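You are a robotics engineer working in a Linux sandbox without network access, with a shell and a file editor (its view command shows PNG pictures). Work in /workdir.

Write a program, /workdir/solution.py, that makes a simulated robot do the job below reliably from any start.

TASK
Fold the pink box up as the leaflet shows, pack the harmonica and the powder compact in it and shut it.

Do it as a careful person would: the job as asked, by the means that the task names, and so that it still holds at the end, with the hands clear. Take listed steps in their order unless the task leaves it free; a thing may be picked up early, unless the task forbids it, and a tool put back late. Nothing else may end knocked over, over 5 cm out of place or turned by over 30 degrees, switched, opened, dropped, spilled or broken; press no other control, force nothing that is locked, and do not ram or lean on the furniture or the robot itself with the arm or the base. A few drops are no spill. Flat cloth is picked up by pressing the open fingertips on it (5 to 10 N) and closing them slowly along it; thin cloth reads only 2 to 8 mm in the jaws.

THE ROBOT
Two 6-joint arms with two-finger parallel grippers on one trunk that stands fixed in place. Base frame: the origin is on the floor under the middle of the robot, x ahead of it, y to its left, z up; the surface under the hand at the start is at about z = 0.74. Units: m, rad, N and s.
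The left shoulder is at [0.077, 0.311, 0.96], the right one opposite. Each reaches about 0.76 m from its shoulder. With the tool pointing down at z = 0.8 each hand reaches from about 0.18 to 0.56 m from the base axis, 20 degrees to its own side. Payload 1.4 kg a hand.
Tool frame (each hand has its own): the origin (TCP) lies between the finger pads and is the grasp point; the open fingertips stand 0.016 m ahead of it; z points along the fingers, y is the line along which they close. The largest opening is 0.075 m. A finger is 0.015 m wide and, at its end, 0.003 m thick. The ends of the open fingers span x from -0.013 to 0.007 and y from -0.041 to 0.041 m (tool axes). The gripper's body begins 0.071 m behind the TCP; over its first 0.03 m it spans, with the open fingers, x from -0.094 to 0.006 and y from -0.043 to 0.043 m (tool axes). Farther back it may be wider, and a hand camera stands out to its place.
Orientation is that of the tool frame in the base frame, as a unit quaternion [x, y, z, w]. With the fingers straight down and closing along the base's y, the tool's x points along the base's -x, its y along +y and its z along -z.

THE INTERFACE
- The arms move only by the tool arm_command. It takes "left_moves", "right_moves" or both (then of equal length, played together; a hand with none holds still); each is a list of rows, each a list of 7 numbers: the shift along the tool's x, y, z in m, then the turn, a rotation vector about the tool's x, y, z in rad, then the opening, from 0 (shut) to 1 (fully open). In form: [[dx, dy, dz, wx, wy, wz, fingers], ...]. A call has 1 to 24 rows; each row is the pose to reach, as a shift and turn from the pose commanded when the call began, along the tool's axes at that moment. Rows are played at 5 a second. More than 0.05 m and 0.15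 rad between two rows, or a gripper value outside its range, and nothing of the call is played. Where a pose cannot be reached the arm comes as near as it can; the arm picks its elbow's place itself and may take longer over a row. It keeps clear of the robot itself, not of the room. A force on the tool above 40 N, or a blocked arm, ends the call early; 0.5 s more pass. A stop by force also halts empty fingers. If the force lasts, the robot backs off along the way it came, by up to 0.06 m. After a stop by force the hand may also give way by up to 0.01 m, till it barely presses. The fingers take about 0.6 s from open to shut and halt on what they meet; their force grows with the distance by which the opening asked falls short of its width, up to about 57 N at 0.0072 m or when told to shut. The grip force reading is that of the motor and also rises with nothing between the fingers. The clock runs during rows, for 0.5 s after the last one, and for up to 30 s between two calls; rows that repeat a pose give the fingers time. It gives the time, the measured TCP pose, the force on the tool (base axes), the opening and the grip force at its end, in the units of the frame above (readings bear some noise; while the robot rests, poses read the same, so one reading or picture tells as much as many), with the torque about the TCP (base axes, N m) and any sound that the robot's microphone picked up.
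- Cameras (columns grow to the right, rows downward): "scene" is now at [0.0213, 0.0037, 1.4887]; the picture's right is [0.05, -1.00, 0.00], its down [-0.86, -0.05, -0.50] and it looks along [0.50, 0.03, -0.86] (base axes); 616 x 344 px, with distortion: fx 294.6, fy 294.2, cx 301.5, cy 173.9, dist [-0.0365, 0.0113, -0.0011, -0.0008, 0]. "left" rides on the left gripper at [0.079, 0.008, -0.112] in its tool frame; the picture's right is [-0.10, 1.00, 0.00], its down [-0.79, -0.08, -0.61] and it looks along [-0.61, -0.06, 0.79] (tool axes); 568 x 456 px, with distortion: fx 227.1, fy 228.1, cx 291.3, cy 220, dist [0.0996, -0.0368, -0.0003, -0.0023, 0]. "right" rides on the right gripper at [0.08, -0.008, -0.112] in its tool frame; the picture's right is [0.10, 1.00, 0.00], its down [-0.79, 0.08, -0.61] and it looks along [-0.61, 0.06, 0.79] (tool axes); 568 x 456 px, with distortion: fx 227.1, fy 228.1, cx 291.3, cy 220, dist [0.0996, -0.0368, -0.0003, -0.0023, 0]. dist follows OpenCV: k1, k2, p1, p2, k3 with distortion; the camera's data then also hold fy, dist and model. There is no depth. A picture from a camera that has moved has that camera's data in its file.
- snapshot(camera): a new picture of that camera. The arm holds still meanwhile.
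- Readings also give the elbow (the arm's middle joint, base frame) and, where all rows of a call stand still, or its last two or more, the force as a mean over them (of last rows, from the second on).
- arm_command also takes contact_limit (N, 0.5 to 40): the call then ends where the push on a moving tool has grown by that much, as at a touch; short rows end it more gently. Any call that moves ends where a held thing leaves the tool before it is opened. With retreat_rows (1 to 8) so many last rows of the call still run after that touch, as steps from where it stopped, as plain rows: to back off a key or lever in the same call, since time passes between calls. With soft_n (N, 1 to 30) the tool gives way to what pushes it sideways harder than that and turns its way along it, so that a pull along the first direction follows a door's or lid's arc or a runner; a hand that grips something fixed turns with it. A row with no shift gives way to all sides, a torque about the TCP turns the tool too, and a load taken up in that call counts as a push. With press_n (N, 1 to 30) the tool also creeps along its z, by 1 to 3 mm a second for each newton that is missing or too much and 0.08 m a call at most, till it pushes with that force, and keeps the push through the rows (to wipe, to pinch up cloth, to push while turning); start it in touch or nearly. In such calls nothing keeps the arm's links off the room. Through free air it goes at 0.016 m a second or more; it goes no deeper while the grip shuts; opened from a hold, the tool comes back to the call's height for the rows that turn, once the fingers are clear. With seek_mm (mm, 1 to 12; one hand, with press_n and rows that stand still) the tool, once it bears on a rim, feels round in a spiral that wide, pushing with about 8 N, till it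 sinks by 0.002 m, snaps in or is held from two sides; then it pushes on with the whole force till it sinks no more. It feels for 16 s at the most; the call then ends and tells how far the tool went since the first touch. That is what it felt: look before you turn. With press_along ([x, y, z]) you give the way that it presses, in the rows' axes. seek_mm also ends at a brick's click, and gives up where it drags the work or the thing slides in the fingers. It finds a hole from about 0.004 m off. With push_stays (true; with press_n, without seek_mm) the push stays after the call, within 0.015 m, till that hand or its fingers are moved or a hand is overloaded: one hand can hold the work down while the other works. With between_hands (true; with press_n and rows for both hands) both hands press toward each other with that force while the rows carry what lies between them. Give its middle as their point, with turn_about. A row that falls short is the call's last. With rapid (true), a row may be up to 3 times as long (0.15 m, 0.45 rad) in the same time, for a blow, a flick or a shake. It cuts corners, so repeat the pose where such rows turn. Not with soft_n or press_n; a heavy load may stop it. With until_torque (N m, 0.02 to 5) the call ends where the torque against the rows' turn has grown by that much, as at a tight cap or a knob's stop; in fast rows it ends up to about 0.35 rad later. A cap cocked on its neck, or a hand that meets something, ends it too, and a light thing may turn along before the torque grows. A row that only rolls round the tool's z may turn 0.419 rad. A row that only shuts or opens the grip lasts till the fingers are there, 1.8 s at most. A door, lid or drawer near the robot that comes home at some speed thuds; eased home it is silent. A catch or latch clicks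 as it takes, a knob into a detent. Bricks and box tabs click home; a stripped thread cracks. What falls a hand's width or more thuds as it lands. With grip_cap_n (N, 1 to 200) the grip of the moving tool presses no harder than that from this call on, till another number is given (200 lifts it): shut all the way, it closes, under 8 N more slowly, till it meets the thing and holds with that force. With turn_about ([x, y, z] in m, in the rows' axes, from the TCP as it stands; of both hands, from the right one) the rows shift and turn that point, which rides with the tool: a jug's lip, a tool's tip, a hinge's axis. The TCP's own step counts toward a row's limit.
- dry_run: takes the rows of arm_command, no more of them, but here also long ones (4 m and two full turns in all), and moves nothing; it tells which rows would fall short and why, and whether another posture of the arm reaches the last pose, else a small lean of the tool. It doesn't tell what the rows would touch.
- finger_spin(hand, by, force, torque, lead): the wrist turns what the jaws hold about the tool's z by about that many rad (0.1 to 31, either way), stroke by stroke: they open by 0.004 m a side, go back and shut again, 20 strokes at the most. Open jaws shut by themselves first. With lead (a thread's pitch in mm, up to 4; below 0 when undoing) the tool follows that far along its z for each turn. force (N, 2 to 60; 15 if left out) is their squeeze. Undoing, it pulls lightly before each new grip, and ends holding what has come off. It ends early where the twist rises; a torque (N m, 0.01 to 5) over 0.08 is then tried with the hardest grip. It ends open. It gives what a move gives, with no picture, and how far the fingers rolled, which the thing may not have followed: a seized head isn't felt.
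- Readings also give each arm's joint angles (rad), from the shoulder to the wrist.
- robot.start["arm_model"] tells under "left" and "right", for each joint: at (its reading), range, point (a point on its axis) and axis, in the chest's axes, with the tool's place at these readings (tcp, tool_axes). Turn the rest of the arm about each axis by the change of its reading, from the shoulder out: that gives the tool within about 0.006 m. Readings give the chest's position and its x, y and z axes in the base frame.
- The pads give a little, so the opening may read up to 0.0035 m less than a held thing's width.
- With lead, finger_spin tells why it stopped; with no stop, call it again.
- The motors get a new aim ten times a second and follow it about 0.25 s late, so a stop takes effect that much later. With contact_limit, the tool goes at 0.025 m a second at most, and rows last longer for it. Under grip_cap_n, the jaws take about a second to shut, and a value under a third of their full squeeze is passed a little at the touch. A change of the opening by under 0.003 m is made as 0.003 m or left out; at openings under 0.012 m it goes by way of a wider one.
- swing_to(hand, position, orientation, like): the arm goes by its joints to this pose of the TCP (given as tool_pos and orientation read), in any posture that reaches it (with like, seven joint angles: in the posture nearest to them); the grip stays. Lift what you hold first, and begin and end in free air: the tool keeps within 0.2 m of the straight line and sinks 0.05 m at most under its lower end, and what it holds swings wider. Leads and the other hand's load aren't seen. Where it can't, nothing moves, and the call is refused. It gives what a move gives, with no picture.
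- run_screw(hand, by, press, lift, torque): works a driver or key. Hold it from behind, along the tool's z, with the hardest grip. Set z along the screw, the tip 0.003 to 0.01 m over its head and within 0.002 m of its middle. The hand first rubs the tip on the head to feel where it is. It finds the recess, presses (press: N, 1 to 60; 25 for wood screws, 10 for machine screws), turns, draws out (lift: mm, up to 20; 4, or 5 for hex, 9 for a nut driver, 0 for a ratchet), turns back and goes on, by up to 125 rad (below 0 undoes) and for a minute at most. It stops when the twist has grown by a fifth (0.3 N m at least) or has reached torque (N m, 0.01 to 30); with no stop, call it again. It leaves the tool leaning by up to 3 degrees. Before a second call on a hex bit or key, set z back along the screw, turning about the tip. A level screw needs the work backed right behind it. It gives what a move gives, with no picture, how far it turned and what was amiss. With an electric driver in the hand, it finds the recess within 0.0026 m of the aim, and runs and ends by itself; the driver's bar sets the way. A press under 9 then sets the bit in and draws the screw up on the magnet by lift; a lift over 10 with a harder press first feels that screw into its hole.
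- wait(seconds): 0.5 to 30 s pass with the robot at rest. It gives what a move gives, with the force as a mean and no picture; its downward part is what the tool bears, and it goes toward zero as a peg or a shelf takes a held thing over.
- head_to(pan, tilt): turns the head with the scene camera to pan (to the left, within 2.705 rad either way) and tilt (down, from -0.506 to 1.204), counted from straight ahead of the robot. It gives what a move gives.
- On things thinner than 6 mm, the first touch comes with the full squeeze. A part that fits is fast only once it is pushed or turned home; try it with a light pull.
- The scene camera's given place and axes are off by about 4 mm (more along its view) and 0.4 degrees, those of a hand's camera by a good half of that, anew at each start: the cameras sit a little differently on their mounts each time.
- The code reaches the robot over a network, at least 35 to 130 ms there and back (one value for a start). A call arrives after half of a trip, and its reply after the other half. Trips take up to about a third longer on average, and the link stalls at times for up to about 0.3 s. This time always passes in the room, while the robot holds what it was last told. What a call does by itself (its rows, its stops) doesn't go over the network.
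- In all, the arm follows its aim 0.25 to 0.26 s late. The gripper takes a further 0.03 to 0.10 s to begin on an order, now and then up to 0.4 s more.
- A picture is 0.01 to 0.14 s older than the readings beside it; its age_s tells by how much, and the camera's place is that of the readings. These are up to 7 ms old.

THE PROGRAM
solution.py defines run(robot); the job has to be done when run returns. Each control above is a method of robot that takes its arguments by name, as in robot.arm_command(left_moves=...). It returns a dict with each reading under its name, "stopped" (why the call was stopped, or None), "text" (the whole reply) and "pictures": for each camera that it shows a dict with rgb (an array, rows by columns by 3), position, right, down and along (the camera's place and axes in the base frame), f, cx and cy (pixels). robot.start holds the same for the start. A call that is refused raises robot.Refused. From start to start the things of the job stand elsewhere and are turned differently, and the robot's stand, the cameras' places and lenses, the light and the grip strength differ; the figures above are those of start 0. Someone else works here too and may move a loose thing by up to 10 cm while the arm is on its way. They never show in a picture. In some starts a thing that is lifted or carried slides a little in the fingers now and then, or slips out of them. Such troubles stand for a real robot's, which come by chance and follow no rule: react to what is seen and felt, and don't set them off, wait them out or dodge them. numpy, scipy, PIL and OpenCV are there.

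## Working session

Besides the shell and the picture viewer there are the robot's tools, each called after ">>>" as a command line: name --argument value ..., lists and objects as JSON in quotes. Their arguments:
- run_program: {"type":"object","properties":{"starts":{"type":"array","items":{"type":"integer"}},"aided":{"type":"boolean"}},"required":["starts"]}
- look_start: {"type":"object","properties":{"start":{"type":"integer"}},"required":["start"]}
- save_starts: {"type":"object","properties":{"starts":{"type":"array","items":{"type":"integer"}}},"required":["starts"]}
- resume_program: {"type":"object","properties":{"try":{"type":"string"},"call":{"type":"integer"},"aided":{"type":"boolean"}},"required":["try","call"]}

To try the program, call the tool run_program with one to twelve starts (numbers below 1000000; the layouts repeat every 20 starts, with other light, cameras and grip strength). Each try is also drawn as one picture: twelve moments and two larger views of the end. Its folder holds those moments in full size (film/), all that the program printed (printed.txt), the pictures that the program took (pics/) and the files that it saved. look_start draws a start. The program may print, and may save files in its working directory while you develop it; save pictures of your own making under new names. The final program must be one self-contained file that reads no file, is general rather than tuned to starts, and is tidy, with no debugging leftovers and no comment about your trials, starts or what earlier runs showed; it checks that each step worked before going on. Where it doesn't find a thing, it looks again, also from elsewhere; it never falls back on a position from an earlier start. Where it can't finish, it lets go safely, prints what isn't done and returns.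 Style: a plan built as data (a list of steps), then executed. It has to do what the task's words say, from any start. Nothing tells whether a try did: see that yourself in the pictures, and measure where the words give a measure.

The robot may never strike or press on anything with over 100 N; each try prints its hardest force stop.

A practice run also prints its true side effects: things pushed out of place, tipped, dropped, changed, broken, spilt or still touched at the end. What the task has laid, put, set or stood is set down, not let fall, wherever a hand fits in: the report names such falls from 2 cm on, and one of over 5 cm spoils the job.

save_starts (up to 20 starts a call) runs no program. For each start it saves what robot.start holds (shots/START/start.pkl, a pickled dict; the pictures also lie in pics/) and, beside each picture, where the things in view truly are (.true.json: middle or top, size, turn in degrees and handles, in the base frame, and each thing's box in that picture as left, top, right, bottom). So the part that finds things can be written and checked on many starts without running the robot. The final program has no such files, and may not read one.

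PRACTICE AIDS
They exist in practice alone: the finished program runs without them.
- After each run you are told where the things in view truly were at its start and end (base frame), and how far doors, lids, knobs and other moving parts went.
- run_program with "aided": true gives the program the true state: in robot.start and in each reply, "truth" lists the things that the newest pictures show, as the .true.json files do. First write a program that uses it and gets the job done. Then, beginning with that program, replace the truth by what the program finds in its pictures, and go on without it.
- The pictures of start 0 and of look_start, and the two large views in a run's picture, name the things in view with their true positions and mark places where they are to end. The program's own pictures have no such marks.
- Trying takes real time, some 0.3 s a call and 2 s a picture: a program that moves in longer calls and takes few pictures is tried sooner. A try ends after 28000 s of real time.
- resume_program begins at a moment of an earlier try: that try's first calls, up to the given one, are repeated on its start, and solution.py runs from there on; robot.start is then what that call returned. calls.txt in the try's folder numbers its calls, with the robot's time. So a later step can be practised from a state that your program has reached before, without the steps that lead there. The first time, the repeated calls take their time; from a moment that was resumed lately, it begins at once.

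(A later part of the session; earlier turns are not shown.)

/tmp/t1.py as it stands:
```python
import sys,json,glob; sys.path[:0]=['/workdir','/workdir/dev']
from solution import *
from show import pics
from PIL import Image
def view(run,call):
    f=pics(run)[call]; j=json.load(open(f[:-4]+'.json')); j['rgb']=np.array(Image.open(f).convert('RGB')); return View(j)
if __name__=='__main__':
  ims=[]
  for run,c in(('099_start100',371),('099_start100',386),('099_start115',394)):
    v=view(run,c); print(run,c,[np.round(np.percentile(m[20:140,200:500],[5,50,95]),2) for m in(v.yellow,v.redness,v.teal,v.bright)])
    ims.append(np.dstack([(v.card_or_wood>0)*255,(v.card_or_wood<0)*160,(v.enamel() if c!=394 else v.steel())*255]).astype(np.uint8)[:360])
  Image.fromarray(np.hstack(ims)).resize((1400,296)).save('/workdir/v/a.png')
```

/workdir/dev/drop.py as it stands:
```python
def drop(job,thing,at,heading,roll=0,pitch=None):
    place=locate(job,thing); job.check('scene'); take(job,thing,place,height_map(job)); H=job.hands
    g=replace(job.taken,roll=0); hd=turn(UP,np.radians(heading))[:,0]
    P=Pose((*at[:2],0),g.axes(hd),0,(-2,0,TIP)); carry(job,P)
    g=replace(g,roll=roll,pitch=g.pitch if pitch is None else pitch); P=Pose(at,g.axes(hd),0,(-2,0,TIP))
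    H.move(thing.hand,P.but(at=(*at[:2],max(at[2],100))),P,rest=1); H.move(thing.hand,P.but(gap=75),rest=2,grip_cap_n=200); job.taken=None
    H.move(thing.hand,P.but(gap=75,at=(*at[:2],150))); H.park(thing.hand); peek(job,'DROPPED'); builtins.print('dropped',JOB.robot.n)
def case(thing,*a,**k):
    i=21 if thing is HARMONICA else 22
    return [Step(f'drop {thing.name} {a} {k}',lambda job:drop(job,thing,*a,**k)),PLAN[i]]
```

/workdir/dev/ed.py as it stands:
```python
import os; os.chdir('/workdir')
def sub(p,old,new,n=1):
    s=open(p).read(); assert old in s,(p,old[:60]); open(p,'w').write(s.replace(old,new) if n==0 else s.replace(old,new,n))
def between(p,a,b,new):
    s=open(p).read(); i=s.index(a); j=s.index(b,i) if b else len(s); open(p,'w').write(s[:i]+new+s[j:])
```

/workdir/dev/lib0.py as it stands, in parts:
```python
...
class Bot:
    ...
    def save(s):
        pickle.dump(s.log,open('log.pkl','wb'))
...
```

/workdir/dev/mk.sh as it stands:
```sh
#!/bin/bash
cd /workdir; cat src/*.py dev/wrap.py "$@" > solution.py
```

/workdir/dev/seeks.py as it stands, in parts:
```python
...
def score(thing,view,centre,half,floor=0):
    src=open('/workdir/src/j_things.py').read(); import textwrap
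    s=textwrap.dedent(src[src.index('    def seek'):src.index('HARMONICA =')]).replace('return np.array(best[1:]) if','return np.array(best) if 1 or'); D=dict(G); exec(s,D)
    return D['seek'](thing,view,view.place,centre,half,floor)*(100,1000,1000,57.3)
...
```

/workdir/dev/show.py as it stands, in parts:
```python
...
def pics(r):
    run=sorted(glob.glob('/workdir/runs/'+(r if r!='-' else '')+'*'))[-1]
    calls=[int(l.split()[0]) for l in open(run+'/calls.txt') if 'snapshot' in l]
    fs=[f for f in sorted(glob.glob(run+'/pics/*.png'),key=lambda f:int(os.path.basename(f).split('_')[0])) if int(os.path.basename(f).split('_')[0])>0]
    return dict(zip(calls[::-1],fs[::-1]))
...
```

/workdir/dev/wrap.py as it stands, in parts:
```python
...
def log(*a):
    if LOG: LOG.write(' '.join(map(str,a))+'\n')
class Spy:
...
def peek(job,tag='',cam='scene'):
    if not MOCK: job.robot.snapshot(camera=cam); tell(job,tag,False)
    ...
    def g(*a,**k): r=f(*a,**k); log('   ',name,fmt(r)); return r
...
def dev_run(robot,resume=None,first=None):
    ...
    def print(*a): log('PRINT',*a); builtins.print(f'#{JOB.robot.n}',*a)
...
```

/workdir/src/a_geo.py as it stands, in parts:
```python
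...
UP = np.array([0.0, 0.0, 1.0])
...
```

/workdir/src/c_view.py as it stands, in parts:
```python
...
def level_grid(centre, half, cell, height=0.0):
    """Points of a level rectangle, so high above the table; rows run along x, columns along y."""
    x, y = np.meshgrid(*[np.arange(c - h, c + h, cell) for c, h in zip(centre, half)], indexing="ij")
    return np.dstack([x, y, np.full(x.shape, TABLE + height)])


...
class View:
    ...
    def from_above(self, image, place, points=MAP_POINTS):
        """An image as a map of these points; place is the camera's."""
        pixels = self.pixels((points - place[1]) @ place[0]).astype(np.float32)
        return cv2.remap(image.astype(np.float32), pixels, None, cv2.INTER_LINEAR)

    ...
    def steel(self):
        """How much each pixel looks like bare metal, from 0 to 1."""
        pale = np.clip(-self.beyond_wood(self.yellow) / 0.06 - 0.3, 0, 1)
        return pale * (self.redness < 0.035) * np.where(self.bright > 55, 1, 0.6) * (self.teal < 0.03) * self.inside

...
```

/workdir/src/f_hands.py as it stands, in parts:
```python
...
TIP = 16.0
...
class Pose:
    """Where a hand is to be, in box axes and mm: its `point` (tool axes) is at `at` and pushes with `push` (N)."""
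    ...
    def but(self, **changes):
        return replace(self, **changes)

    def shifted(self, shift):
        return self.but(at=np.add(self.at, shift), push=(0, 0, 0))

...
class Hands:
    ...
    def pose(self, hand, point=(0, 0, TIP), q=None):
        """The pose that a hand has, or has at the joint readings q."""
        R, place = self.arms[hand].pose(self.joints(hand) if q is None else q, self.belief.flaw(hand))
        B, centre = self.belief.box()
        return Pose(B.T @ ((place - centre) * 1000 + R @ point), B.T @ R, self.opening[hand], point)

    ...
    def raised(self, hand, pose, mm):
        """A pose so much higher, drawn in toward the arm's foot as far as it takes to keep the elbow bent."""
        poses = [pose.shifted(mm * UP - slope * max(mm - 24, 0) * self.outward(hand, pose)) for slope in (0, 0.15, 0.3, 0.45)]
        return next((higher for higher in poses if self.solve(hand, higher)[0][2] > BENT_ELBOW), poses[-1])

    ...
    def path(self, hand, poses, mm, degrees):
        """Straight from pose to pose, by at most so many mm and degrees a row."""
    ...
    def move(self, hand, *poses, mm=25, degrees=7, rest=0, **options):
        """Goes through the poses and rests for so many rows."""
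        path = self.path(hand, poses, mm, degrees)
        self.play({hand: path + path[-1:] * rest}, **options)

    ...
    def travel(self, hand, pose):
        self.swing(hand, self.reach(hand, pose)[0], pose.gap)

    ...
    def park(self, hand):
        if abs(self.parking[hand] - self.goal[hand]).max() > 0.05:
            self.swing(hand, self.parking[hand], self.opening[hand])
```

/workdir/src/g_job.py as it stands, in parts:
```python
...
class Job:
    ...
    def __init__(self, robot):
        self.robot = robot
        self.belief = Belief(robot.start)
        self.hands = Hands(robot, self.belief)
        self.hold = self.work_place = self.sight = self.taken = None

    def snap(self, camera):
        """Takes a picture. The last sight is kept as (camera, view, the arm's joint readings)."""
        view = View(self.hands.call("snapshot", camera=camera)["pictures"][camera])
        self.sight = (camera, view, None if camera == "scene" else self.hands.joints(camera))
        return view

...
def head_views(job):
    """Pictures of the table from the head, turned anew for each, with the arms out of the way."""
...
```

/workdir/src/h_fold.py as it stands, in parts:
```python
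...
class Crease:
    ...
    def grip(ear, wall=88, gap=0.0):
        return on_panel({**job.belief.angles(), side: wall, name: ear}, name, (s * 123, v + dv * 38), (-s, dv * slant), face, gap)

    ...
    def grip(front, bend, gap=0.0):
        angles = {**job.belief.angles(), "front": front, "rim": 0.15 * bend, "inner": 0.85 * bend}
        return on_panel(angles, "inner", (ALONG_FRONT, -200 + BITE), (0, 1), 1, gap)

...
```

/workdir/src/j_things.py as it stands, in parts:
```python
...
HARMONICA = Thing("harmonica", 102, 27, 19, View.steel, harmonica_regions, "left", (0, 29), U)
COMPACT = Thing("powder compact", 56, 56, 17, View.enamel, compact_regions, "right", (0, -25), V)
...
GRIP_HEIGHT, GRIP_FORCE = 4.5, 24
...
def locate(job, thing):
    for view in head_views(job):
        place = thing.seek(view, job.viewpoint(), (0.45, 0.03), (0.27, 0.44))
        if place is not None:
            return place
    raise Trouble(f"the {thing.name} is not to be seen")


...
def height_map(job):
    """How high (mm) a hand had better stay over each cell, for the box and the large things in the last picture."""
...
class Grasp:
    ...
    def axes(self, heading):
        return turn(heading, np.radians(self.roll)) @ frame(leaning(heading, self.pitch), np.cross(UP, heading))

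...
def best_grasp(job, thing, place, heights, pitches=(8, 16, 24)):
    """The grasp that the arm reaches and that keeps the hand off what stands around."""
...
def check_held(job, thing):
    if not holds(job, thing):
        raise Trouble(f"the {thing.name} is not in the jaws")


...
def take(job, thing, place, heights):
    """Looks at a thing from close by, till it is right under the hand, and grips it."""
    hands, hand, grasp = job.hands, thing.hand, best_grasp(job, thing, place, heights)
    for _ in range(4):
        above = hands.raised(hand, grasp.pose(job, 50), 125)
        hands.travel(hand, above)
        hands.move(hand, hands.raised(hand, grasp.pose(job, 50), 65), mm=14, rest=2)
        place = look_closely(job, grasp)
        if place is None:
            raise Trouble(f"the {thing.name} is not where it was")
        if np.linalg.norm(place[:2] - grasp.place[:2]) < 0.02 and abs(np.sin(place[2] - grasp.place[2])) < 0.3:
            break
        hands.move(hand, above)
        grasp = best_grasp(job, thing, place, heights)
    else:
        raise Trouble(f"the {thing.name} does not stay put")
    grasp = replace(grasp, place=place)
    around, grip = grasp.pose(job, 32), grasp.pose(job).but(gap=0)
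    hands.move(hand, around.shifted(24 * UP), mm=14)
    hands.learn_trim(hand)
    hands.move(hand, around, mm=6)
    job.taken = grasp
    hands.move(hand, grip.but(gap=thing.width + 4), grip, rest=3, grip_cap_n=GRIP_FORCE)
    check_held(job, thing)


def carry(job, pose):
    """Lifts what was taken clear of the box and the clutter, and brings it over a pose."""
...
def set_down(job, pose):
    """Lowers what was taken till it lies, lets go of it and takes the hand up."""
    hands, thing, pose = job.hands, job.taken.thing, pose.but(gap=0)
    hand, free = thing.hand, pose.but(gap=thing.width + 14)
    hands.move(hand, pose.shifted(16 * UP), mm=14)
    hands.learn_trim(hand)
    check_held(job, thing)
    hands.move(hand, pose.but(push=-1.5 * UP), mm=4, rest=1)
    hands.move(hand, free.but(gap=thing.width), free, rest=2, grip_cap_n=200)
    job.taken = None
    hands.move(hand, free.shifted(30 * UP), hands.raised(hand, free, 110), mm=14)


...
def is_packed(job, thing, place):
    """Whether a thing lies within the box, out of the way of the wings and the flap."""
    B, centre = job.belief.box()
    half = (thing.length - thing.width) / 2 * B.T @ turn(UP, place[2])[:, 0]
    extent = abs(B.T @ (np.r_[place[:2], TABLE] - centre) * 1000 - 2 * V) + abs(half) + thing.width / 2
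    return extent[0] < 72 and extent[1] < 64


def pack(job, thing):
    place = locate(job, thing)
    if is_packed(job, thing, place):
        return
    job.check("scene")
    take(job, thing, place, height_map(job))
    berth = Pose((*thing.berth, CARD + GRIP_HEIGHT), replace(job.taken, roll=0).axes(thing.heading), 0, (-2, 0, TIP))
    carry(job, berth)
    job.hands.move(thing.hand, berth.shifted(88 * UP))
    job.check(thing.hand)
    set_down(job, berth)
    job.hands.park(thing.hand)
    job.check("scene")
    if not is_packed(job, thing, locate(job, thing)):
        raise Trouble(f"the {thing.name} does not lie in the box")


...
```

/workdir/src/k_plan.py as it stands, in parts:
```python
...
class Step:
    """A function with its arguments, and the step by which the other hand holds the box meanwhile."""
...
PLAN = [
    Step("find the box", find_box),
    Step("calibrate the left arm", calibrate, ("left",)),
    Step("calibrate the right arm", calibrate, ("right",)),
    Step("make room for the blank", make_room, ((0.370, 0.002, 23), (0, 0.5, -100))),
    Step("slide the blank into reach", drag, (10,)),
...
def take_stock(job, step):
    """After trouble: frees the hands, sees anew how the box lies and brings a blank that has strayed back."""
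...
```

View /workdir/v/a.png

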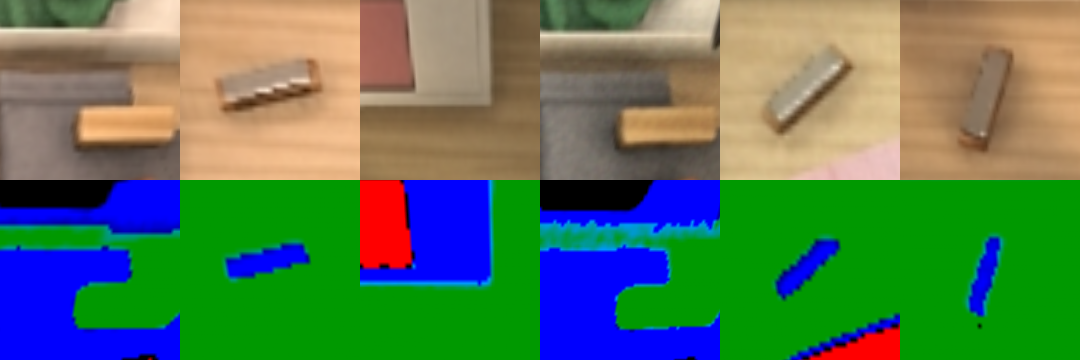

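```bash
cd /workdir; python3 dev/show.py 103_start100; python3 - <<'E'
import sys; sys.path.insert(0,'dev')
from show import *
P=pics('103_start100'); ks=sorted(P); sc=[k for k in ks if 'scene' in P[k]]; print(ks[0],sc)
ims=[Image.open(P[k]).convert('RGB').crop((200,80,380,215)).resize((480,360),Image.LANCZOS) for k in (sc[3],sc[-1])]
W=Image.new('RGB',(960,360)); [W.paste(im,(480*i,0)) for i,im in enumerate(ims)]; W.save('v/a.png')
E
```

```text
['389s', '390s', '391s', '394l', '404s', '405s', '406s', '409l', '416l', '422s', '423s', '424s', '425s', '428l', '438s', '439s', '441s', '443s', '447s', '448s', '450s', '452s', '456s', '457s', '459s', '461s', '462s']
389 [389, 390, 391, 404, 405, 406, 422, 423, 424, 425, 438, 439, 441, 443, 447, 448, 450, 452, 456, 457, 459, 461, 462]
```

View /workdir/v/a.png

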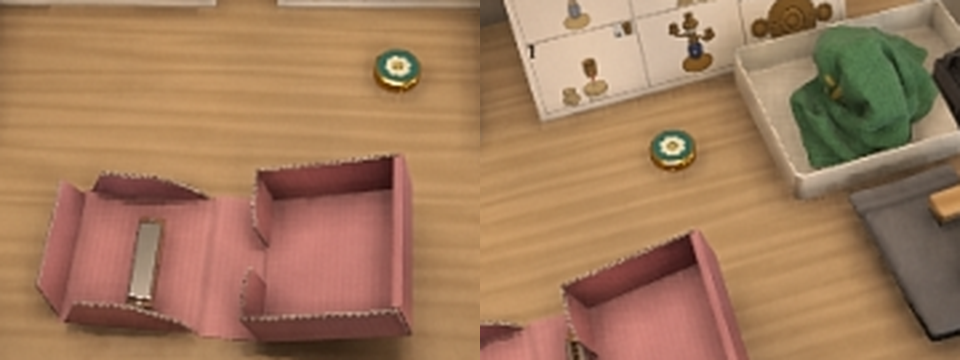

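```bash
cd /workdir; cat > dev/x1.py <<'E'
ATTEMPTS=2; MAXCALLS=1500
PLAN[22:]=case(HARMONICA,(-10,-20,120),50)+case(COMPACT,(0,10,120),90)+case(COMPACT,(170,-60,110),20,pitch=50)+case(HARMONICA,(170,140,32),0,roll=-62)
def run(robot): dev_run(robot,('100_start100',389))
E
dev/mk.sh dev/drop.py dev/x1.py
```

```text
(no output)
```

>>> resume_program --try "100_start100" --call 389 --aided true

```text
start 100: the program ran to its end; ended at 709 s after 30 calls; force stops 0; side effects: harmonica was dropped, not set down; harmonica was let fall 9 cm into its place; picture: runs/104_start100/film.png
truly, at the start (base frame, m): pink box middle [0.389, -0.023, 0.741], turned 36.0 degrees; harmonica middle [0.61, 0.224, 0.749], turned -73.0 degrees; pink box inside top [0.388, -0.022, 0.743], turned 36.0 degrees; powder compact middle [0.628, -0.155, 0.748], turned -79.0 degrees; cedar ring middle [0.385, 0.505, 0.79], turned -81.0 degrees; folded orange t-shirt middle [0.386, 0.51, 0.771], turned -89.0 degrees; pink box left front ear middle [0.36, -0.171, 0.741], turned to -0.0 degrees (shut 90.0, open 0.0); folded red t-shirt middle [0.385, 0.502, 0.75], turned -91.0 degrees; pink box left side middle [0.299, -0.089, 0.741], turned to 0.0 degrees (shut 90.0, open 0.0); pink box front wall middle [0.452, -0.109, 0.741], turned to -0.0 degrees (shut 90.0, open 0.0); pink box wall top middle [0.471, -0.135, 0.741], turned to -0.0 degrees (shut 90.0, open 0.0); pink box inner wall middle [0.49, -0.162, 0.741], turned to -0.0 degrees (shut 90.0, open 0.0); pink box left back ear middle [0.239, -0.006, 0.741], turned to 0.0 degrees (shut 90.0, open 0.0); pink box right front ear middle [0.539, -0.04, 0.741], turned to -0.0 degrees (shut 90.0, open 0.0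); cedar block middle [0.345, -0.435, 0.779], turned -73.0 degrees; folded grey shorts middle [0.386, -0.432, 0.763], turned -89.0 degrees
truly, at the end (base frame, m): pink box middle [0.367, -0.074, 0.741], turned -5.0 degrees; harmonica middle [0.337, -0.094, 0.756], turned 41.0 degrees; pink box inside top [0.367, -0.072, 0.743], turned -5.0 degrees; powder compact middle [0.628, -0.155, 0.748], turned -79.0 degrees; cedar block middle [0.345, -0.435, 0.779], turned -73.0 degrees; brush middle [0.42, -0.435, 0.784], turned -88.0 degrees; folded grey shorts middle [0.386, -0.432, 0.763], turned -89.0 degrees; pink box lid flap middle [0.389, 0.196, 0.821], turned to 75.3 degrees (shut 90.0, open 0.0); cedar ring middle [0.385, 0.505, 0.79], turned -81.0 degrees; folded black shorts middle [0.373, -0.442, 0.747], turned -91.0 degrees; folded orange t-shirt middle [0.386, 0.51, 0.771], turned -89.0 degrees; folded red t-shirt middle [0.385, 0.502, 0.75], turned -91.0 degrees; pink box wall top middle [0.361, -0.147, 0.801], turned to 89.3 degrees (shut 90.0, open 0.0); pink box left lid wing middle [0.307, 0.131, 0.8], turned to 91.3 degrees (shut 90.0, open 0.0); pink box left front ear middle [0.309, -0.143, 0.771], turned to 89.6 degrees (shut 90.0, open 0.0); pink box front wall middle [0.361, -0.15, 0.771], turned to 89.5 degrees (shut 90.0, open 0.0)
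truly, parts that move: pink box left front ear turns from 90 (shut) to 0 (open) degrees: -0 at the start, -0 to 89.6 on the way, 89.6 at the end; pink box left side turns from 90 (shut) to 0 (open) degrees: 0 at the start, 0 to 89.3 on the way, 89.3 at the end; pink box front wall turns from 90 (shut) to 0 (open) degrees: -0 at the start, -0 to 89.5 on the way, 89.5 at the end; pink box wall top turns from 90 (shut) to 0 (open) degrees: -0 at the start, -0 to 89.3 on the way, 89.3 at the end; pink box inner wall turns from 90 (shut) to 0 (open) degrees: -0 at the start, -0 to 90 on the way, 90 at the end; pink box left back ear turns from 90 (shut) to 0 (open) degrees: 0 at the start, 0 to 90.6 on the way, 90.5 at the end; pink box right front ear turns from 90 (shut) to 0 (open) degrees: -0 at the start, -0 to -0 on the way, -0 at the end; pink box lid flap turns from 90 (shut) to 0 (open) degrees: 75.4 at the start, 75.3 to 75.4 on the way, 75.3 at the end
dropped 404
#409 Trouble while trying to pack the harmonica: the harmonica is not to be seen
#418 Trouble while trying to pack the harmonica: the harmonica is not to be seen
#418 GAVE UP 23
```

```bash
cd /workdir; grep -E "==|DROPPED|seek|best|REJ|harm\[|powd\[|STOP|heard" runs/104_start100/log.txt | cut -c1-150 | head -60
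```

```text
== 22 drop harmonica ((-10, -20, 120), 50) {} @389 t=670.3
    seek [364.5 -50.   -5.2]
    best_grasp (-5, 24, 21)
    seek [370.  -47.5  -5.2]
#404 DROPPED box(367,-74,-5) harm[337. -94. 756.]y41t90
== 23 pack the harmonica @404 t=697.3
    seek None
    seek None
    seek None
    seek None
    seek None
    seek None
```

```bash
cd /tmp; cat > t6.py <<'E'
from t1 import *
rows=[]
for r,c,ce in (('104_start100',404,(.337,-.094)),('103_start100',438,(.37,.02)),('103_start100',404,(.373,.123)),('103_start100',423,(.368,-.045))):
    v=view(r,c); P=level_grid(ce,(.09,.09),.0006,.024)[:300,:300][::-1,::-1]
    rows.append(np.vstack([v.from_above(v.rgb,v.place,P)*1.3,np.dstack([v.from_above(m,v.place,P)*255 for m in (v.card_or_wood>0,(v.card_or_wood<0)*.6,v.steel())])]))
Image.fromarray(np.hstack(rows).clip(0,255).astype(np.uint8)).save('/workdir/v/a.png')
E
python3 t6.py
```

```text
(no output)
```

View /workdir/v/a.png

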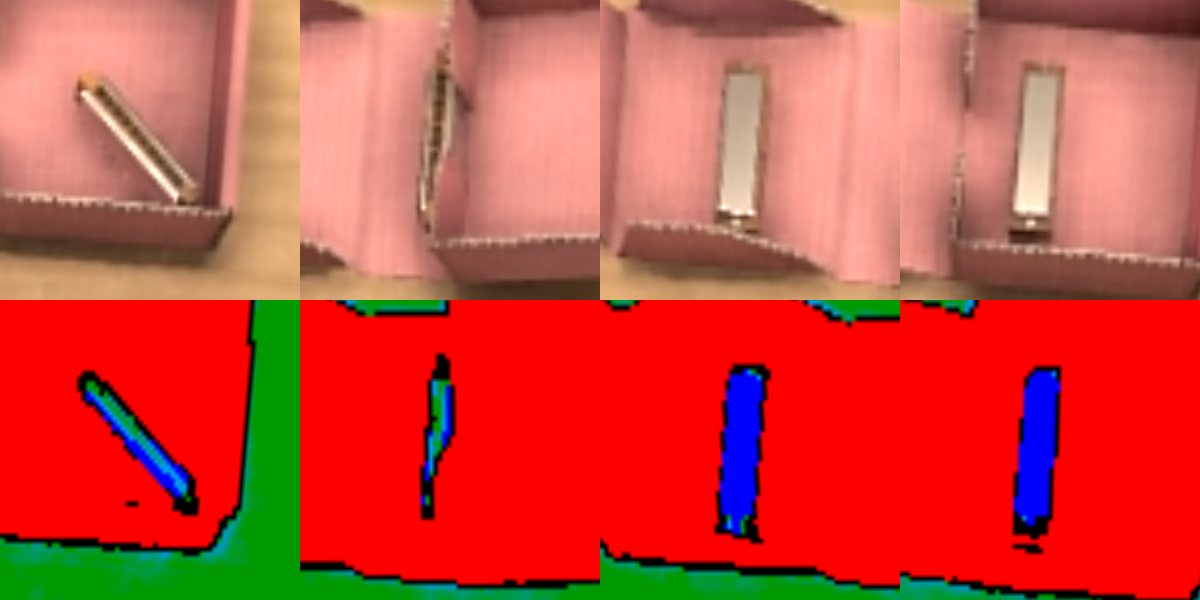

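```bash
cd /workdir; cat > dev/x1.py <<'E'
ATTEMPTS=1; MAXCALLS=1500
def gaze(job,thing):
    t=[t for t in job.robot.truth if t['name']==thing.name][0]; place=np.r_[t['centre'][:2],np.radians(t['yaw'])*(not thing.round)]; log('TRUE',t['centre'],t['yaw'],t.get('tilt'))
    next(head_views(job)); g=best_grasp(job,thing,place,height_map(job)); H=job.hands
    H.travel(thing.hand,H.raised(thing.hand,g.pose(job,50),125)); H.move(thing.hand,H.raised(thing.hand,g.pose(job,50),65),rest=2); job.snap(thing.hand); log('GAZE',job.robot.n); H.move(thing.hand,H.raised(thing.hand,g.pose(job,50),125))
def flip(job):
    thing=COMPACT; H=job.hands; place=locate(job,thing); take(job,thing,place,height_map(job))
    P=Pose((160,-110,0),job.taken.axes(U),0,(-2,0,TIP)); carry(job,P)
    P=Pose((190,-110,75),replace(job.taken,pitch=98).axes(U),0,(-2,0,TIP)); H.travel('right',P.shifted(50*UP)); H.move('right',P,rest=1); H.move('right',P.but(gap=75),rest=2,grip_cap_n=200); job.taken=None
    H.move('right',P.but(gap=75).shifted(90*UP)); H.park('right'); peek(job,'DROPPED')
PLAN[22:]=case(HARMONICA,(170,140,32),0,roll=-62)[:1]+[Step('gaze',gaze,(HARMONICA,)),Step('flip',flip),Step('gaze',gaze,(COMPACT,))]
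def run(robot): dev_run(robot,('100_start100',389))
E
dev/mk.sh dev/drop.py dev/x1.py
```

```text
(no output)
```

>>> resume_program --try "100_start100" --call 389 --aided true

```text
start 100: the program ran to its end; ended at 751 s after 44 calls; force stops 0; side effects: compact was dropped, not set down; powder compact was let fall 8 cm into its place; picture: runs/105_start100/film.png
truly, at the start (base frame, m): pink box middle [0.389, -0.023, 0.741], turned 36.0 degrees; harmonica middle [0.61, 0.224, 0.749], turned -73.0 degrees; pink box inside top [0.388, -0.022, 0.743], turned 36.0 degrees; powder compact middle [0.628, -0.155, 0.748], turned -79.0 degrees; cedar ring middle [0.385, 0.505, 0.79], turned -81.0 degrees; folded orange t-shirt middle [0.386, 0.51, 0.771], turned -89.0 degrees; pink box left front ear middle [0.36, -0.171, 0.741], turned to -0.0 degrees (shut 90.0, open 0.0); folded red t-shirt middle [0.385, 0.502, 0.75], turned -91.0 degrees; pink box left side middle [0.299, -0.089, 0.741], turned to 0.0 degrees (shut 90.0, open 0.0); pink box front wall middle [0.452, -0.109, 0.741], turned to -0.0 degrees (shut 90.0, open 0.0); pink box wall top middle [0.471, -0.135, 0.741], turned to -0.0 degrees (shut 90.0, open 0.0); pink box inner wall middle [0.49, -0.162, 0.741], turned to -0.0 degrees (shut 90.0, open 0.0); pink box left back ear middle [0.239, -0.006, 0.741], turned to 0.0 degrees (shut 90.0, open 0.0); pink box right front ear middle [0.539, -0.04, 0.741], turned to -0.0 degrees (shut 90.0, open 0.0); cedar block middle [0.345, -0.435, 0.779], turned -73.0 degrees; folded grey shorts middle [0.386, -0.432, 0.763], turned -89.0 degrees
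truly, at the end (base frame, m): pink box middle [0.367, -0.074, 0.741], turned -5.0 degrees; harmonica middle [0.537, 0.03, 0.749], turned -4.0 degrees; pink box inside top [0.367, -0.073, 0.743], turned -5.0 degrees; powder compact middle [0.591, -0.209, 0.748], turned -105.0 degrees; cedar block middle [0.345, -0.435, 0.779], turned -73.0 degrees; folded grey shorts middle [0.386, -0.432, 0.763], turned -89.0 degrees; brush middle [0.42, -0.435, 0.784], turned -88.0 degrees; pink box lid flap middle [0.389, 0.196, 0.82], turned to 75.3 degrees (shut 90.0, open 0.0); cedar ring middle [0.385, 0.505, 0.79], turned -81.0 degrees; folded black shorts middle [0.373, -0.442, 0.747], turned -91.0 degrees; folded orange t-shirt middle [0.386, 0.51, 0.771], turned -89.0 degrees; pink box wall top middle [0.361, -0.148, 0.801], turned to 89.3 degrees (shut 90.0, open 0.0); folded red t-shirt middle [0.385, 0.502, 0.75], turned -91.0 degrees; pink box left lid wing middle [0.307, 0.131, 0.799], turned to 91.3 degrees (shut 90.0, open 0.0); pink box front wall middle [0.361, -0.151, 0.771], turned to 89.5 degrees (shut 90.0, open 0.0); pink box inner wall middle [0.361, -0.144, 0.771], turned to 90.0 degrees (shut 90.0, open 0.0)
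truly, parts that move: pink box left front ear turns from 90 (shut) to 0 (open) degrees: -0 at the start, -0 to 89.6 on the way, 89.6 at the end; pink box left side turns from 90 (shut) to 0 (open) degrees: 0 at the start, 0 to 89.3 on the way, 89.3 at the end; pink box front wall turns from 90 (shut) to 0 (open) degrees: -0 at the start, -0 to 89.5 on the way, 89.5 at the end; pink box wall top turns from 90 (shut) to 0 (open) degrees: -0 at the start, -0 to 89.3 on the way, 89.3 at the end; pink box inner wall turns from 90 (shut) to 0 (open) degrees: -0 at the start, -0 to 90 on the way, 90 at the end; pink box left back ear turns from 90 (shut) to 0 (open) degrees: 0 at the start, 0 to 90.6 on the way, 90.5 at the end; pink box right front ear turns from 90 (shut) to 0 (open) degrees: -0 at the start, -0 to -0 on the way, -0 at the end; pink box lid flap turns from 90 (shut) to 0 (open) degrees: 75.4 at the start, 75.3 to 75.4 on the way, 75.3 at the end
dropped 404
#431 reached the end 431
```

```bash
cd /workdir; grep -E "==|DROPPED|TRUE|GAZE|STOP|heard|PRINT" runs/105_start100/log.txt | cut -c1-150 | head -60; python3 dev/show.py 105_start100
```

```text
== 22 drop harmonica ((170, 140, 32), 0) {'roll': -62} @389 t=670.3
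#404 DROPPED box(367,-74,-5) harm[537.  30. 749.]y-4
== 23 gaze @404 t=698.0
TRUE [0.537, 0.03, 0.749] -4.0 0
GAZE 408
== 24 flip @409 t=704.7
#426 DROPPED box(367,-74,-5) powd[ 591. -209.  748.]y-105
== 25 gaze @426 t=741.9
TRUE [0.591, -0.209, 0.748] -105.0 0
GAZE 430
== end @431 t=748.4
PRINT reached the end 431
['389s', '390s', '391s', '394l', '404s', '405s', '408l', '411s', '414r', '426s', '427s', '430r', '433s']
```

```bash
cd /workdir; python3 - <<'E'
s=open('dev/x1.py').read(); s=s[:s.index('def flip')]
s+='''def tumble(job):
    for z,roll in ((42,-80),(42,80),(70,-70),(110,40),(110,-30),(90,20)):
        try: drop(job,HARMONICA,(170,140,z),0,roll=roll)
        except Trouble as e: log('T',e); take_stock(job,PLAN[21]); continue
        if [t for t in job.robot.truth if t['name']=='harmonica'][0].get('tilt',0)>60: return
PLAN[22:]=[Step('tumble',tumble),Step('gaze',gaze,(HARMONICA,))]
def run(robot): dev_run(robot,('100_start100',389))
'''
open('dev/x1.py','w').write(s)
E
dev/mk.sh dev/drop.py dev/x1.py
```

```text
(no output)
```

>>> resume_program --try "100_start100" --call 389 --aided true

```text
start 100: the program ran to its end; ended at 820 s after 88 calls; force stops 0; side effects: harmonica was dropped, not set down; harmonica was let fall 9 cm into its place; picture: runs/106_start100/film.png
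truly, at the start (base frame, m): pink box middle [0.389, -0.023, 0.741], turned 36.0 degrees; harmonica middle [0.61, 0.224, 0.749], turned -73.0 degrees; pink box inside top [0.388, -0.022, 0.743], turned 36.0 degrees; powder compact middle [0.628, -0.155, 0.748], turned -79.0 degrees; cedar ring middle [0.385, 0.505, 0.79], turned -81.0 degrees; folded orange t-shirt middle [0.386, 0.51, 0.771], turned -89.0 degrees; pink box left front ear middle [0.36, -0.171, 0.741], turned to -0.0 degrees (shut 90.0, open 0.0); folded red t-shirt middle [0.385, 0.502, 0.75], turned -91.0 degrees; pink box left side middle [0.299, -0.089, 0.741], turned to 0.0 degrees (shut 90.0, open 0.0); pink box front wall middle [0.452, -0.109, 0.741], turned to -0.0 degrees (shut 90.0, open 0.0); pink box wall top middle [0.471, -0.135, 0.741], turned to -0.0 degrees (shut 90.0, open 0.0); pink box inner wall middle [0.49, -0.162, 0.741], turned to -0.0 degrees (shut 90.0, open 0.0); pink box left back ear middle [0.239, -0.006, 0.741], turned to 0.0 degrees (shut 90.0, open 0.0); pink box right front ear middle [0.539, -0.04, 0.741], turned to -0.0 degrees (shut 90.0, open 0.0); cedar block middle [0.345, -0.435, 0.779], turned -73.0 degrees; folded grey shorts middle [0.386, -0.432, 0.763], turned -89.0 degrees
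truly, at the end (base frame, m): pink box middle [0.35, -0.078, 0.741], turned -9.0 degrees; harmonica middle [0.531, -0.01, 0.749], turned -42.0 degrees; pink box inside top [0.35, -0.077, 0.743], turned -9.0 degrees; powder compact middle [0.628, -0.155, 0.748], turned -79.0 degrees; cedar block middle [0.345, -0.435, 0.779], turned -73.0 degrees; brush middle [0.42, -0.435, 0.784], turned -88.0 degrees; folded grey shorts middle [0.386, -0.432, 0.763], turned -89.0 degrees; cedar ring middle [0.385, 0.505, 0.79], turned -81.0 degrees; pink box lid flap middle [0.39, 0.19, 0.819], turned to 75.4 degrees (shut 90.0, open 0.0); folded black shorts middle [0.373, -0.442, 0.747], turned -91.0 degrees; folded orange t-shirt middle [0.386, 0.51, 0.771], turned -89.0 degrees; pink box wall top middle [0.339, -0.151, 0.801], turned to 89.3 degrees (shut 90.0, open 0.0); folded red t-shirt middle [0.385, 0.502, 0.75], turned -91.0 degrees; pink box front wall middle [0.338, -0.154, 0.771], turned to 89.5 degrees (shut 90.0, open 0.0); pink box left lid wing middle [0.304, 0.131, 0.799], turned to 91.3 degrees (shut 90.0, open 0.0); pink box inner wall middle [0.339, -0.147, 0.771], turned to 90.0 degrees (shut 90.0, open 0.0)
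truly, parts that move: pink box left front ear turns from 90 (shut) to 0 (open) degrees: -0 at the start, -0 to 89.6 on the way, 89.6 at the end; pink box left side turns from 90 (shut) to 0 (open) degrees: 0 at the start, 0 to 89.3 on the way, 89.3 at the end; pink box front wall turns from 90 (shut) to 0 (open) degrees: -0 at the start, -0 to 89.5 on the way, 89.5 at the end; pink box wall top turns from 90 (shut) to 0 (open) degrees: -0 at the start, -0 to 89.3 on the way, 89.3 at the end; pink box inner wall turns from 90 (shut) to 0 (open) degrees: -0 at the start, -0 to 90 on the way, 90 at the end; pink box left back ear turns from 90 (shut) to 0 (open) degrees: 0 at the start, 0 to 90.6 on the way, 90.5 at the end; pink box right front ear turns from 90 (shut) to 0 (open) degrees: -0 at the start, -0 to 89.6 on the way, 89.6 at the end; pink box lid flap turns from 90 (shut) to 0 (open) degrees: 75.4 at the start, 75.4 to 75.4 on the way, 75.4 at the end
dropped 404
dropped 441
dropped 470
#475 reached the end 475
```

```bash
cd /workdir; grep -E "==|DROPPED|TRUE|GAZE|STOP|heard|PRINT" runs/106_start100/log.txt | cut -c1-150 | head -60; python3 dev/show.py 106_start100
```

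```text
== 22 tumble @389 t=670.3
#404 DROPPED box(360,-81,-10) harm[537.  19. 749.]y-4
#441 DROPPED box(359,-81,-10) harm[539.  11. 749.]y-41
#470 DROPPED box(350,-78,-9) harm[531. -10. 749.]y-42t180
== 23 gaze @470 t=809.6
TRUE [0.531, -0.01, 0.749] -42.0 180
GAZE 474
== end @475 t=816.7
PRINT reached the end 475
['389s', '390s', '391s', '394l', '404s', '405s', '406s', '409l', '426s', '427s', '428s', '431l', '441s', '442s', '443s', '446l', '455s', '456s', '457s', '460l', '470s', '471s', '474l', '477s']
```

```bash
cd /workdir; python3 - <<'E'
exec(open('dev/ed.py').read())
p='src/j_things.py'
sub(p,'''    job.taken = grasp
    hands.move(hand, grip.but(gap=thing.width + 4), grip, rest=3, grip_cap_n=GRIP_FORCE)
    check_held(job, thing)
''','''    hands.move(hand, grip.but(gap=thing.width + 4), grip, rest=3, grip_cap_n=GRIP_FORCE)
    check_held(job, thing)
    job.taken = job.unsettled = grasp
''')
sub(p,'''    job.taken = None
    hands.move(hand, free.shifted(30''','''    job.taken = job.unsettled = None
    hands.move(hand, free.shifted(30''')
sub(p,'''def pack(job, thing):
    place = locate(job, thing)
    if is_packed(job, thing, place):
        return
''','''def pack(job, thing):
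    """Lays a thing in its berth. One that has slipped into the box is taken up again and set down."""
    place, slipped, job.unsettled = locate(job, thing), job.unsettled, None
    if is_packed(job, thing, place) and not slipped:
        return
''')
sub('src/g_job.py','self.sight = self.taken = None','self.sight = self.taken = self.unsettled = None')
E
grep -B7 -A3 "STOP" runs/100_start100/log.txt | grep -v seek | cut -c1-140 | head -24; for f in runs/098_*/log.txt; do grep -B2 -E "STOP.*(force|block)" $f | cut -c1-140; done; grep -n swing_to runs/099_start112/calls.txt | head -3;  awk '/^== 6/{p=1} /^== 7/{p=0} p' runs/100_start115/log.txt | grep -E "pry_up|touch_down" | cut -c1-110 | head -12
```

```text
#85 l(106, 194) box(370,14,20) err[ 2.1 -0.5  0.3] s-=86/88 be-=-15/-17 fe-=-15/-16
    evidence 0.83
== 6 fold the far side up @85 t=132.3
#87 fold_lying:4 l at [70 44 49] off [ 1 -1  1] o [0 0 0] F [-5  5  1] gap 75.0 g0
#88 l(180, 203) box(370,14,20) err[ 4.6 -0.1  0.1]
#89 touch_down:2 l at [69 44 15] off [ 0 -1  0] o [0 0 0] F [ 3 -5  0] gap 75.0 g0
#90 touch_down:4 l at [71 46  3] off [1 1 0] o [ 1 -1  0] F [-6  2 28] gap 74.5 g0
  #91 STOP stopped in row 1 (left hand): the force on the tool passed its limit at 40 N (the readings are from after the stop); the commande
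  #92 swing_to left [ 1. -0. -1.]
#92 pry_up:9 l at [71 49  6] off [0 0 0] o [0 0 0] F [-3  2  1] gap 71.5 g0
PRINT Trouble while trying to fold the far side up: the left arm was stopped: stopped in row 1 (left hand): the force on the tool passed its
#105 touch_down:2 l at [150  45  39] off [3 0 1] o [0 0 0] F [ 4 -1  0] gap 74.9 g0
#106 touch_down:4 l at [146  45  18] off [-1  0  4] o [0 0 0] F [ 2 -1  2] gap 74.9 g0
  #107 STOP stopped in row 5 (right hand): the force on the tool passed its limit at 40 N (the readings are from after the stop); the comman
#303 touch_down:4 l at [ 59 224   0] off [ 2 -2 -3] o [0 0 0] F [-2 -2 26] gap 74.2 g0
#304 pry_up:9 l at [ 60 223   0] off [ 2 -3 -3] o [ 0 -1  0] F [ 2 -1 25] gap 58.9 g1
  #305 STOP stopped in row 5 (left hand): the arm was blocked; the commanded pose is now the measured one
79:79 118.7 s swing_to
217:217 375.5 s swing_to
289:289 490.7 s swing_to
#103 touch_down:2 l at [69 44 16] off [-1 -1  1] o [0 0 0] F [ 2 -4  0] gap 74.9 g0
#104 touch_down:4 l at [71 46  1] off [ 1  1 -2] o [ 1 -1  0] F [-4  0 28] gap 74.6 g0
#105 pry_up:9 l at [72 45  1] off [ 2  0 -2] o [ 0 -1  0] F [-3  4 25] gap 66.7 g17
#106 pry_up:14 l at [70 45  1] off [-3  0 -2] o [-1  2  0] F [ 3 -1 25] gap 62.7 g10
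#107 pry_up:16 l at [82 42  6] off [ 9 -3  3] o [-1 -2  0] F [ 3 -3 10] gap 74.2 g0
#108 pry_up:17 l at [71 45 16] off [1 0 1] o [0 0 0] F [-1 -2  0] gap 74.6 g0
#109 touch_down:2 l at [69 45 15] off [-1  0  0] o [0 0 0] F [-6  8  2] gap 74.6 g0
#110 touch_down:4 l at [70 46  1] off [ 0  1 -2] o [ 1 -1  0] F [-3  1 26] gap 74.2 g0
#111 pry_up:9 l at [73 45  1] off [ 3  0 -2] o [ 0 -1  0] F [ 0  0 25] gap 68.3 g16
#112 pry_up:14 l at [71 46  1] off [-2  1 -2] o [-1  1  0] F [ 3 -2 24] gap 63.7 g10
#113 pry_up:16 l at [80 43  6] off [ 7 -2  3] o [-1 -1  0] F [ 1  1 11] gap 74.6 g0
#114 pry_up:17 l at [71 46 16] off [1 1 1] o [0 0 0] F [-3  6  2] gap 74.9 g0
```

```bash
cd /workdir; ls; wc -l src/*.py; ls runs | tail -20
```

```text
dev
pics
runs
shots
solution.py
src
start0
v
   47 src/a_geo.py
   78 src/b_box.py
  181 src/c_view.py
   59 src/d_arm.py
  141 src/e_belief.py
  230 src/f_hands.py
  111 src/g_job.py
  406 src/h_fold.py
  124 src/i_lid.py
  319 src/j_things.py
  106 src/k_plan.py
 1802 total
098_start58
098_start59
099_start100
099_start101
099_start102
099_start104
099_start105
099_start106
099_start109
099_start110
099_start112
099_start115
100_start100
100_start115
101_start100
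102_start115
103_start100
104_start100
105_start100
106_start100
```

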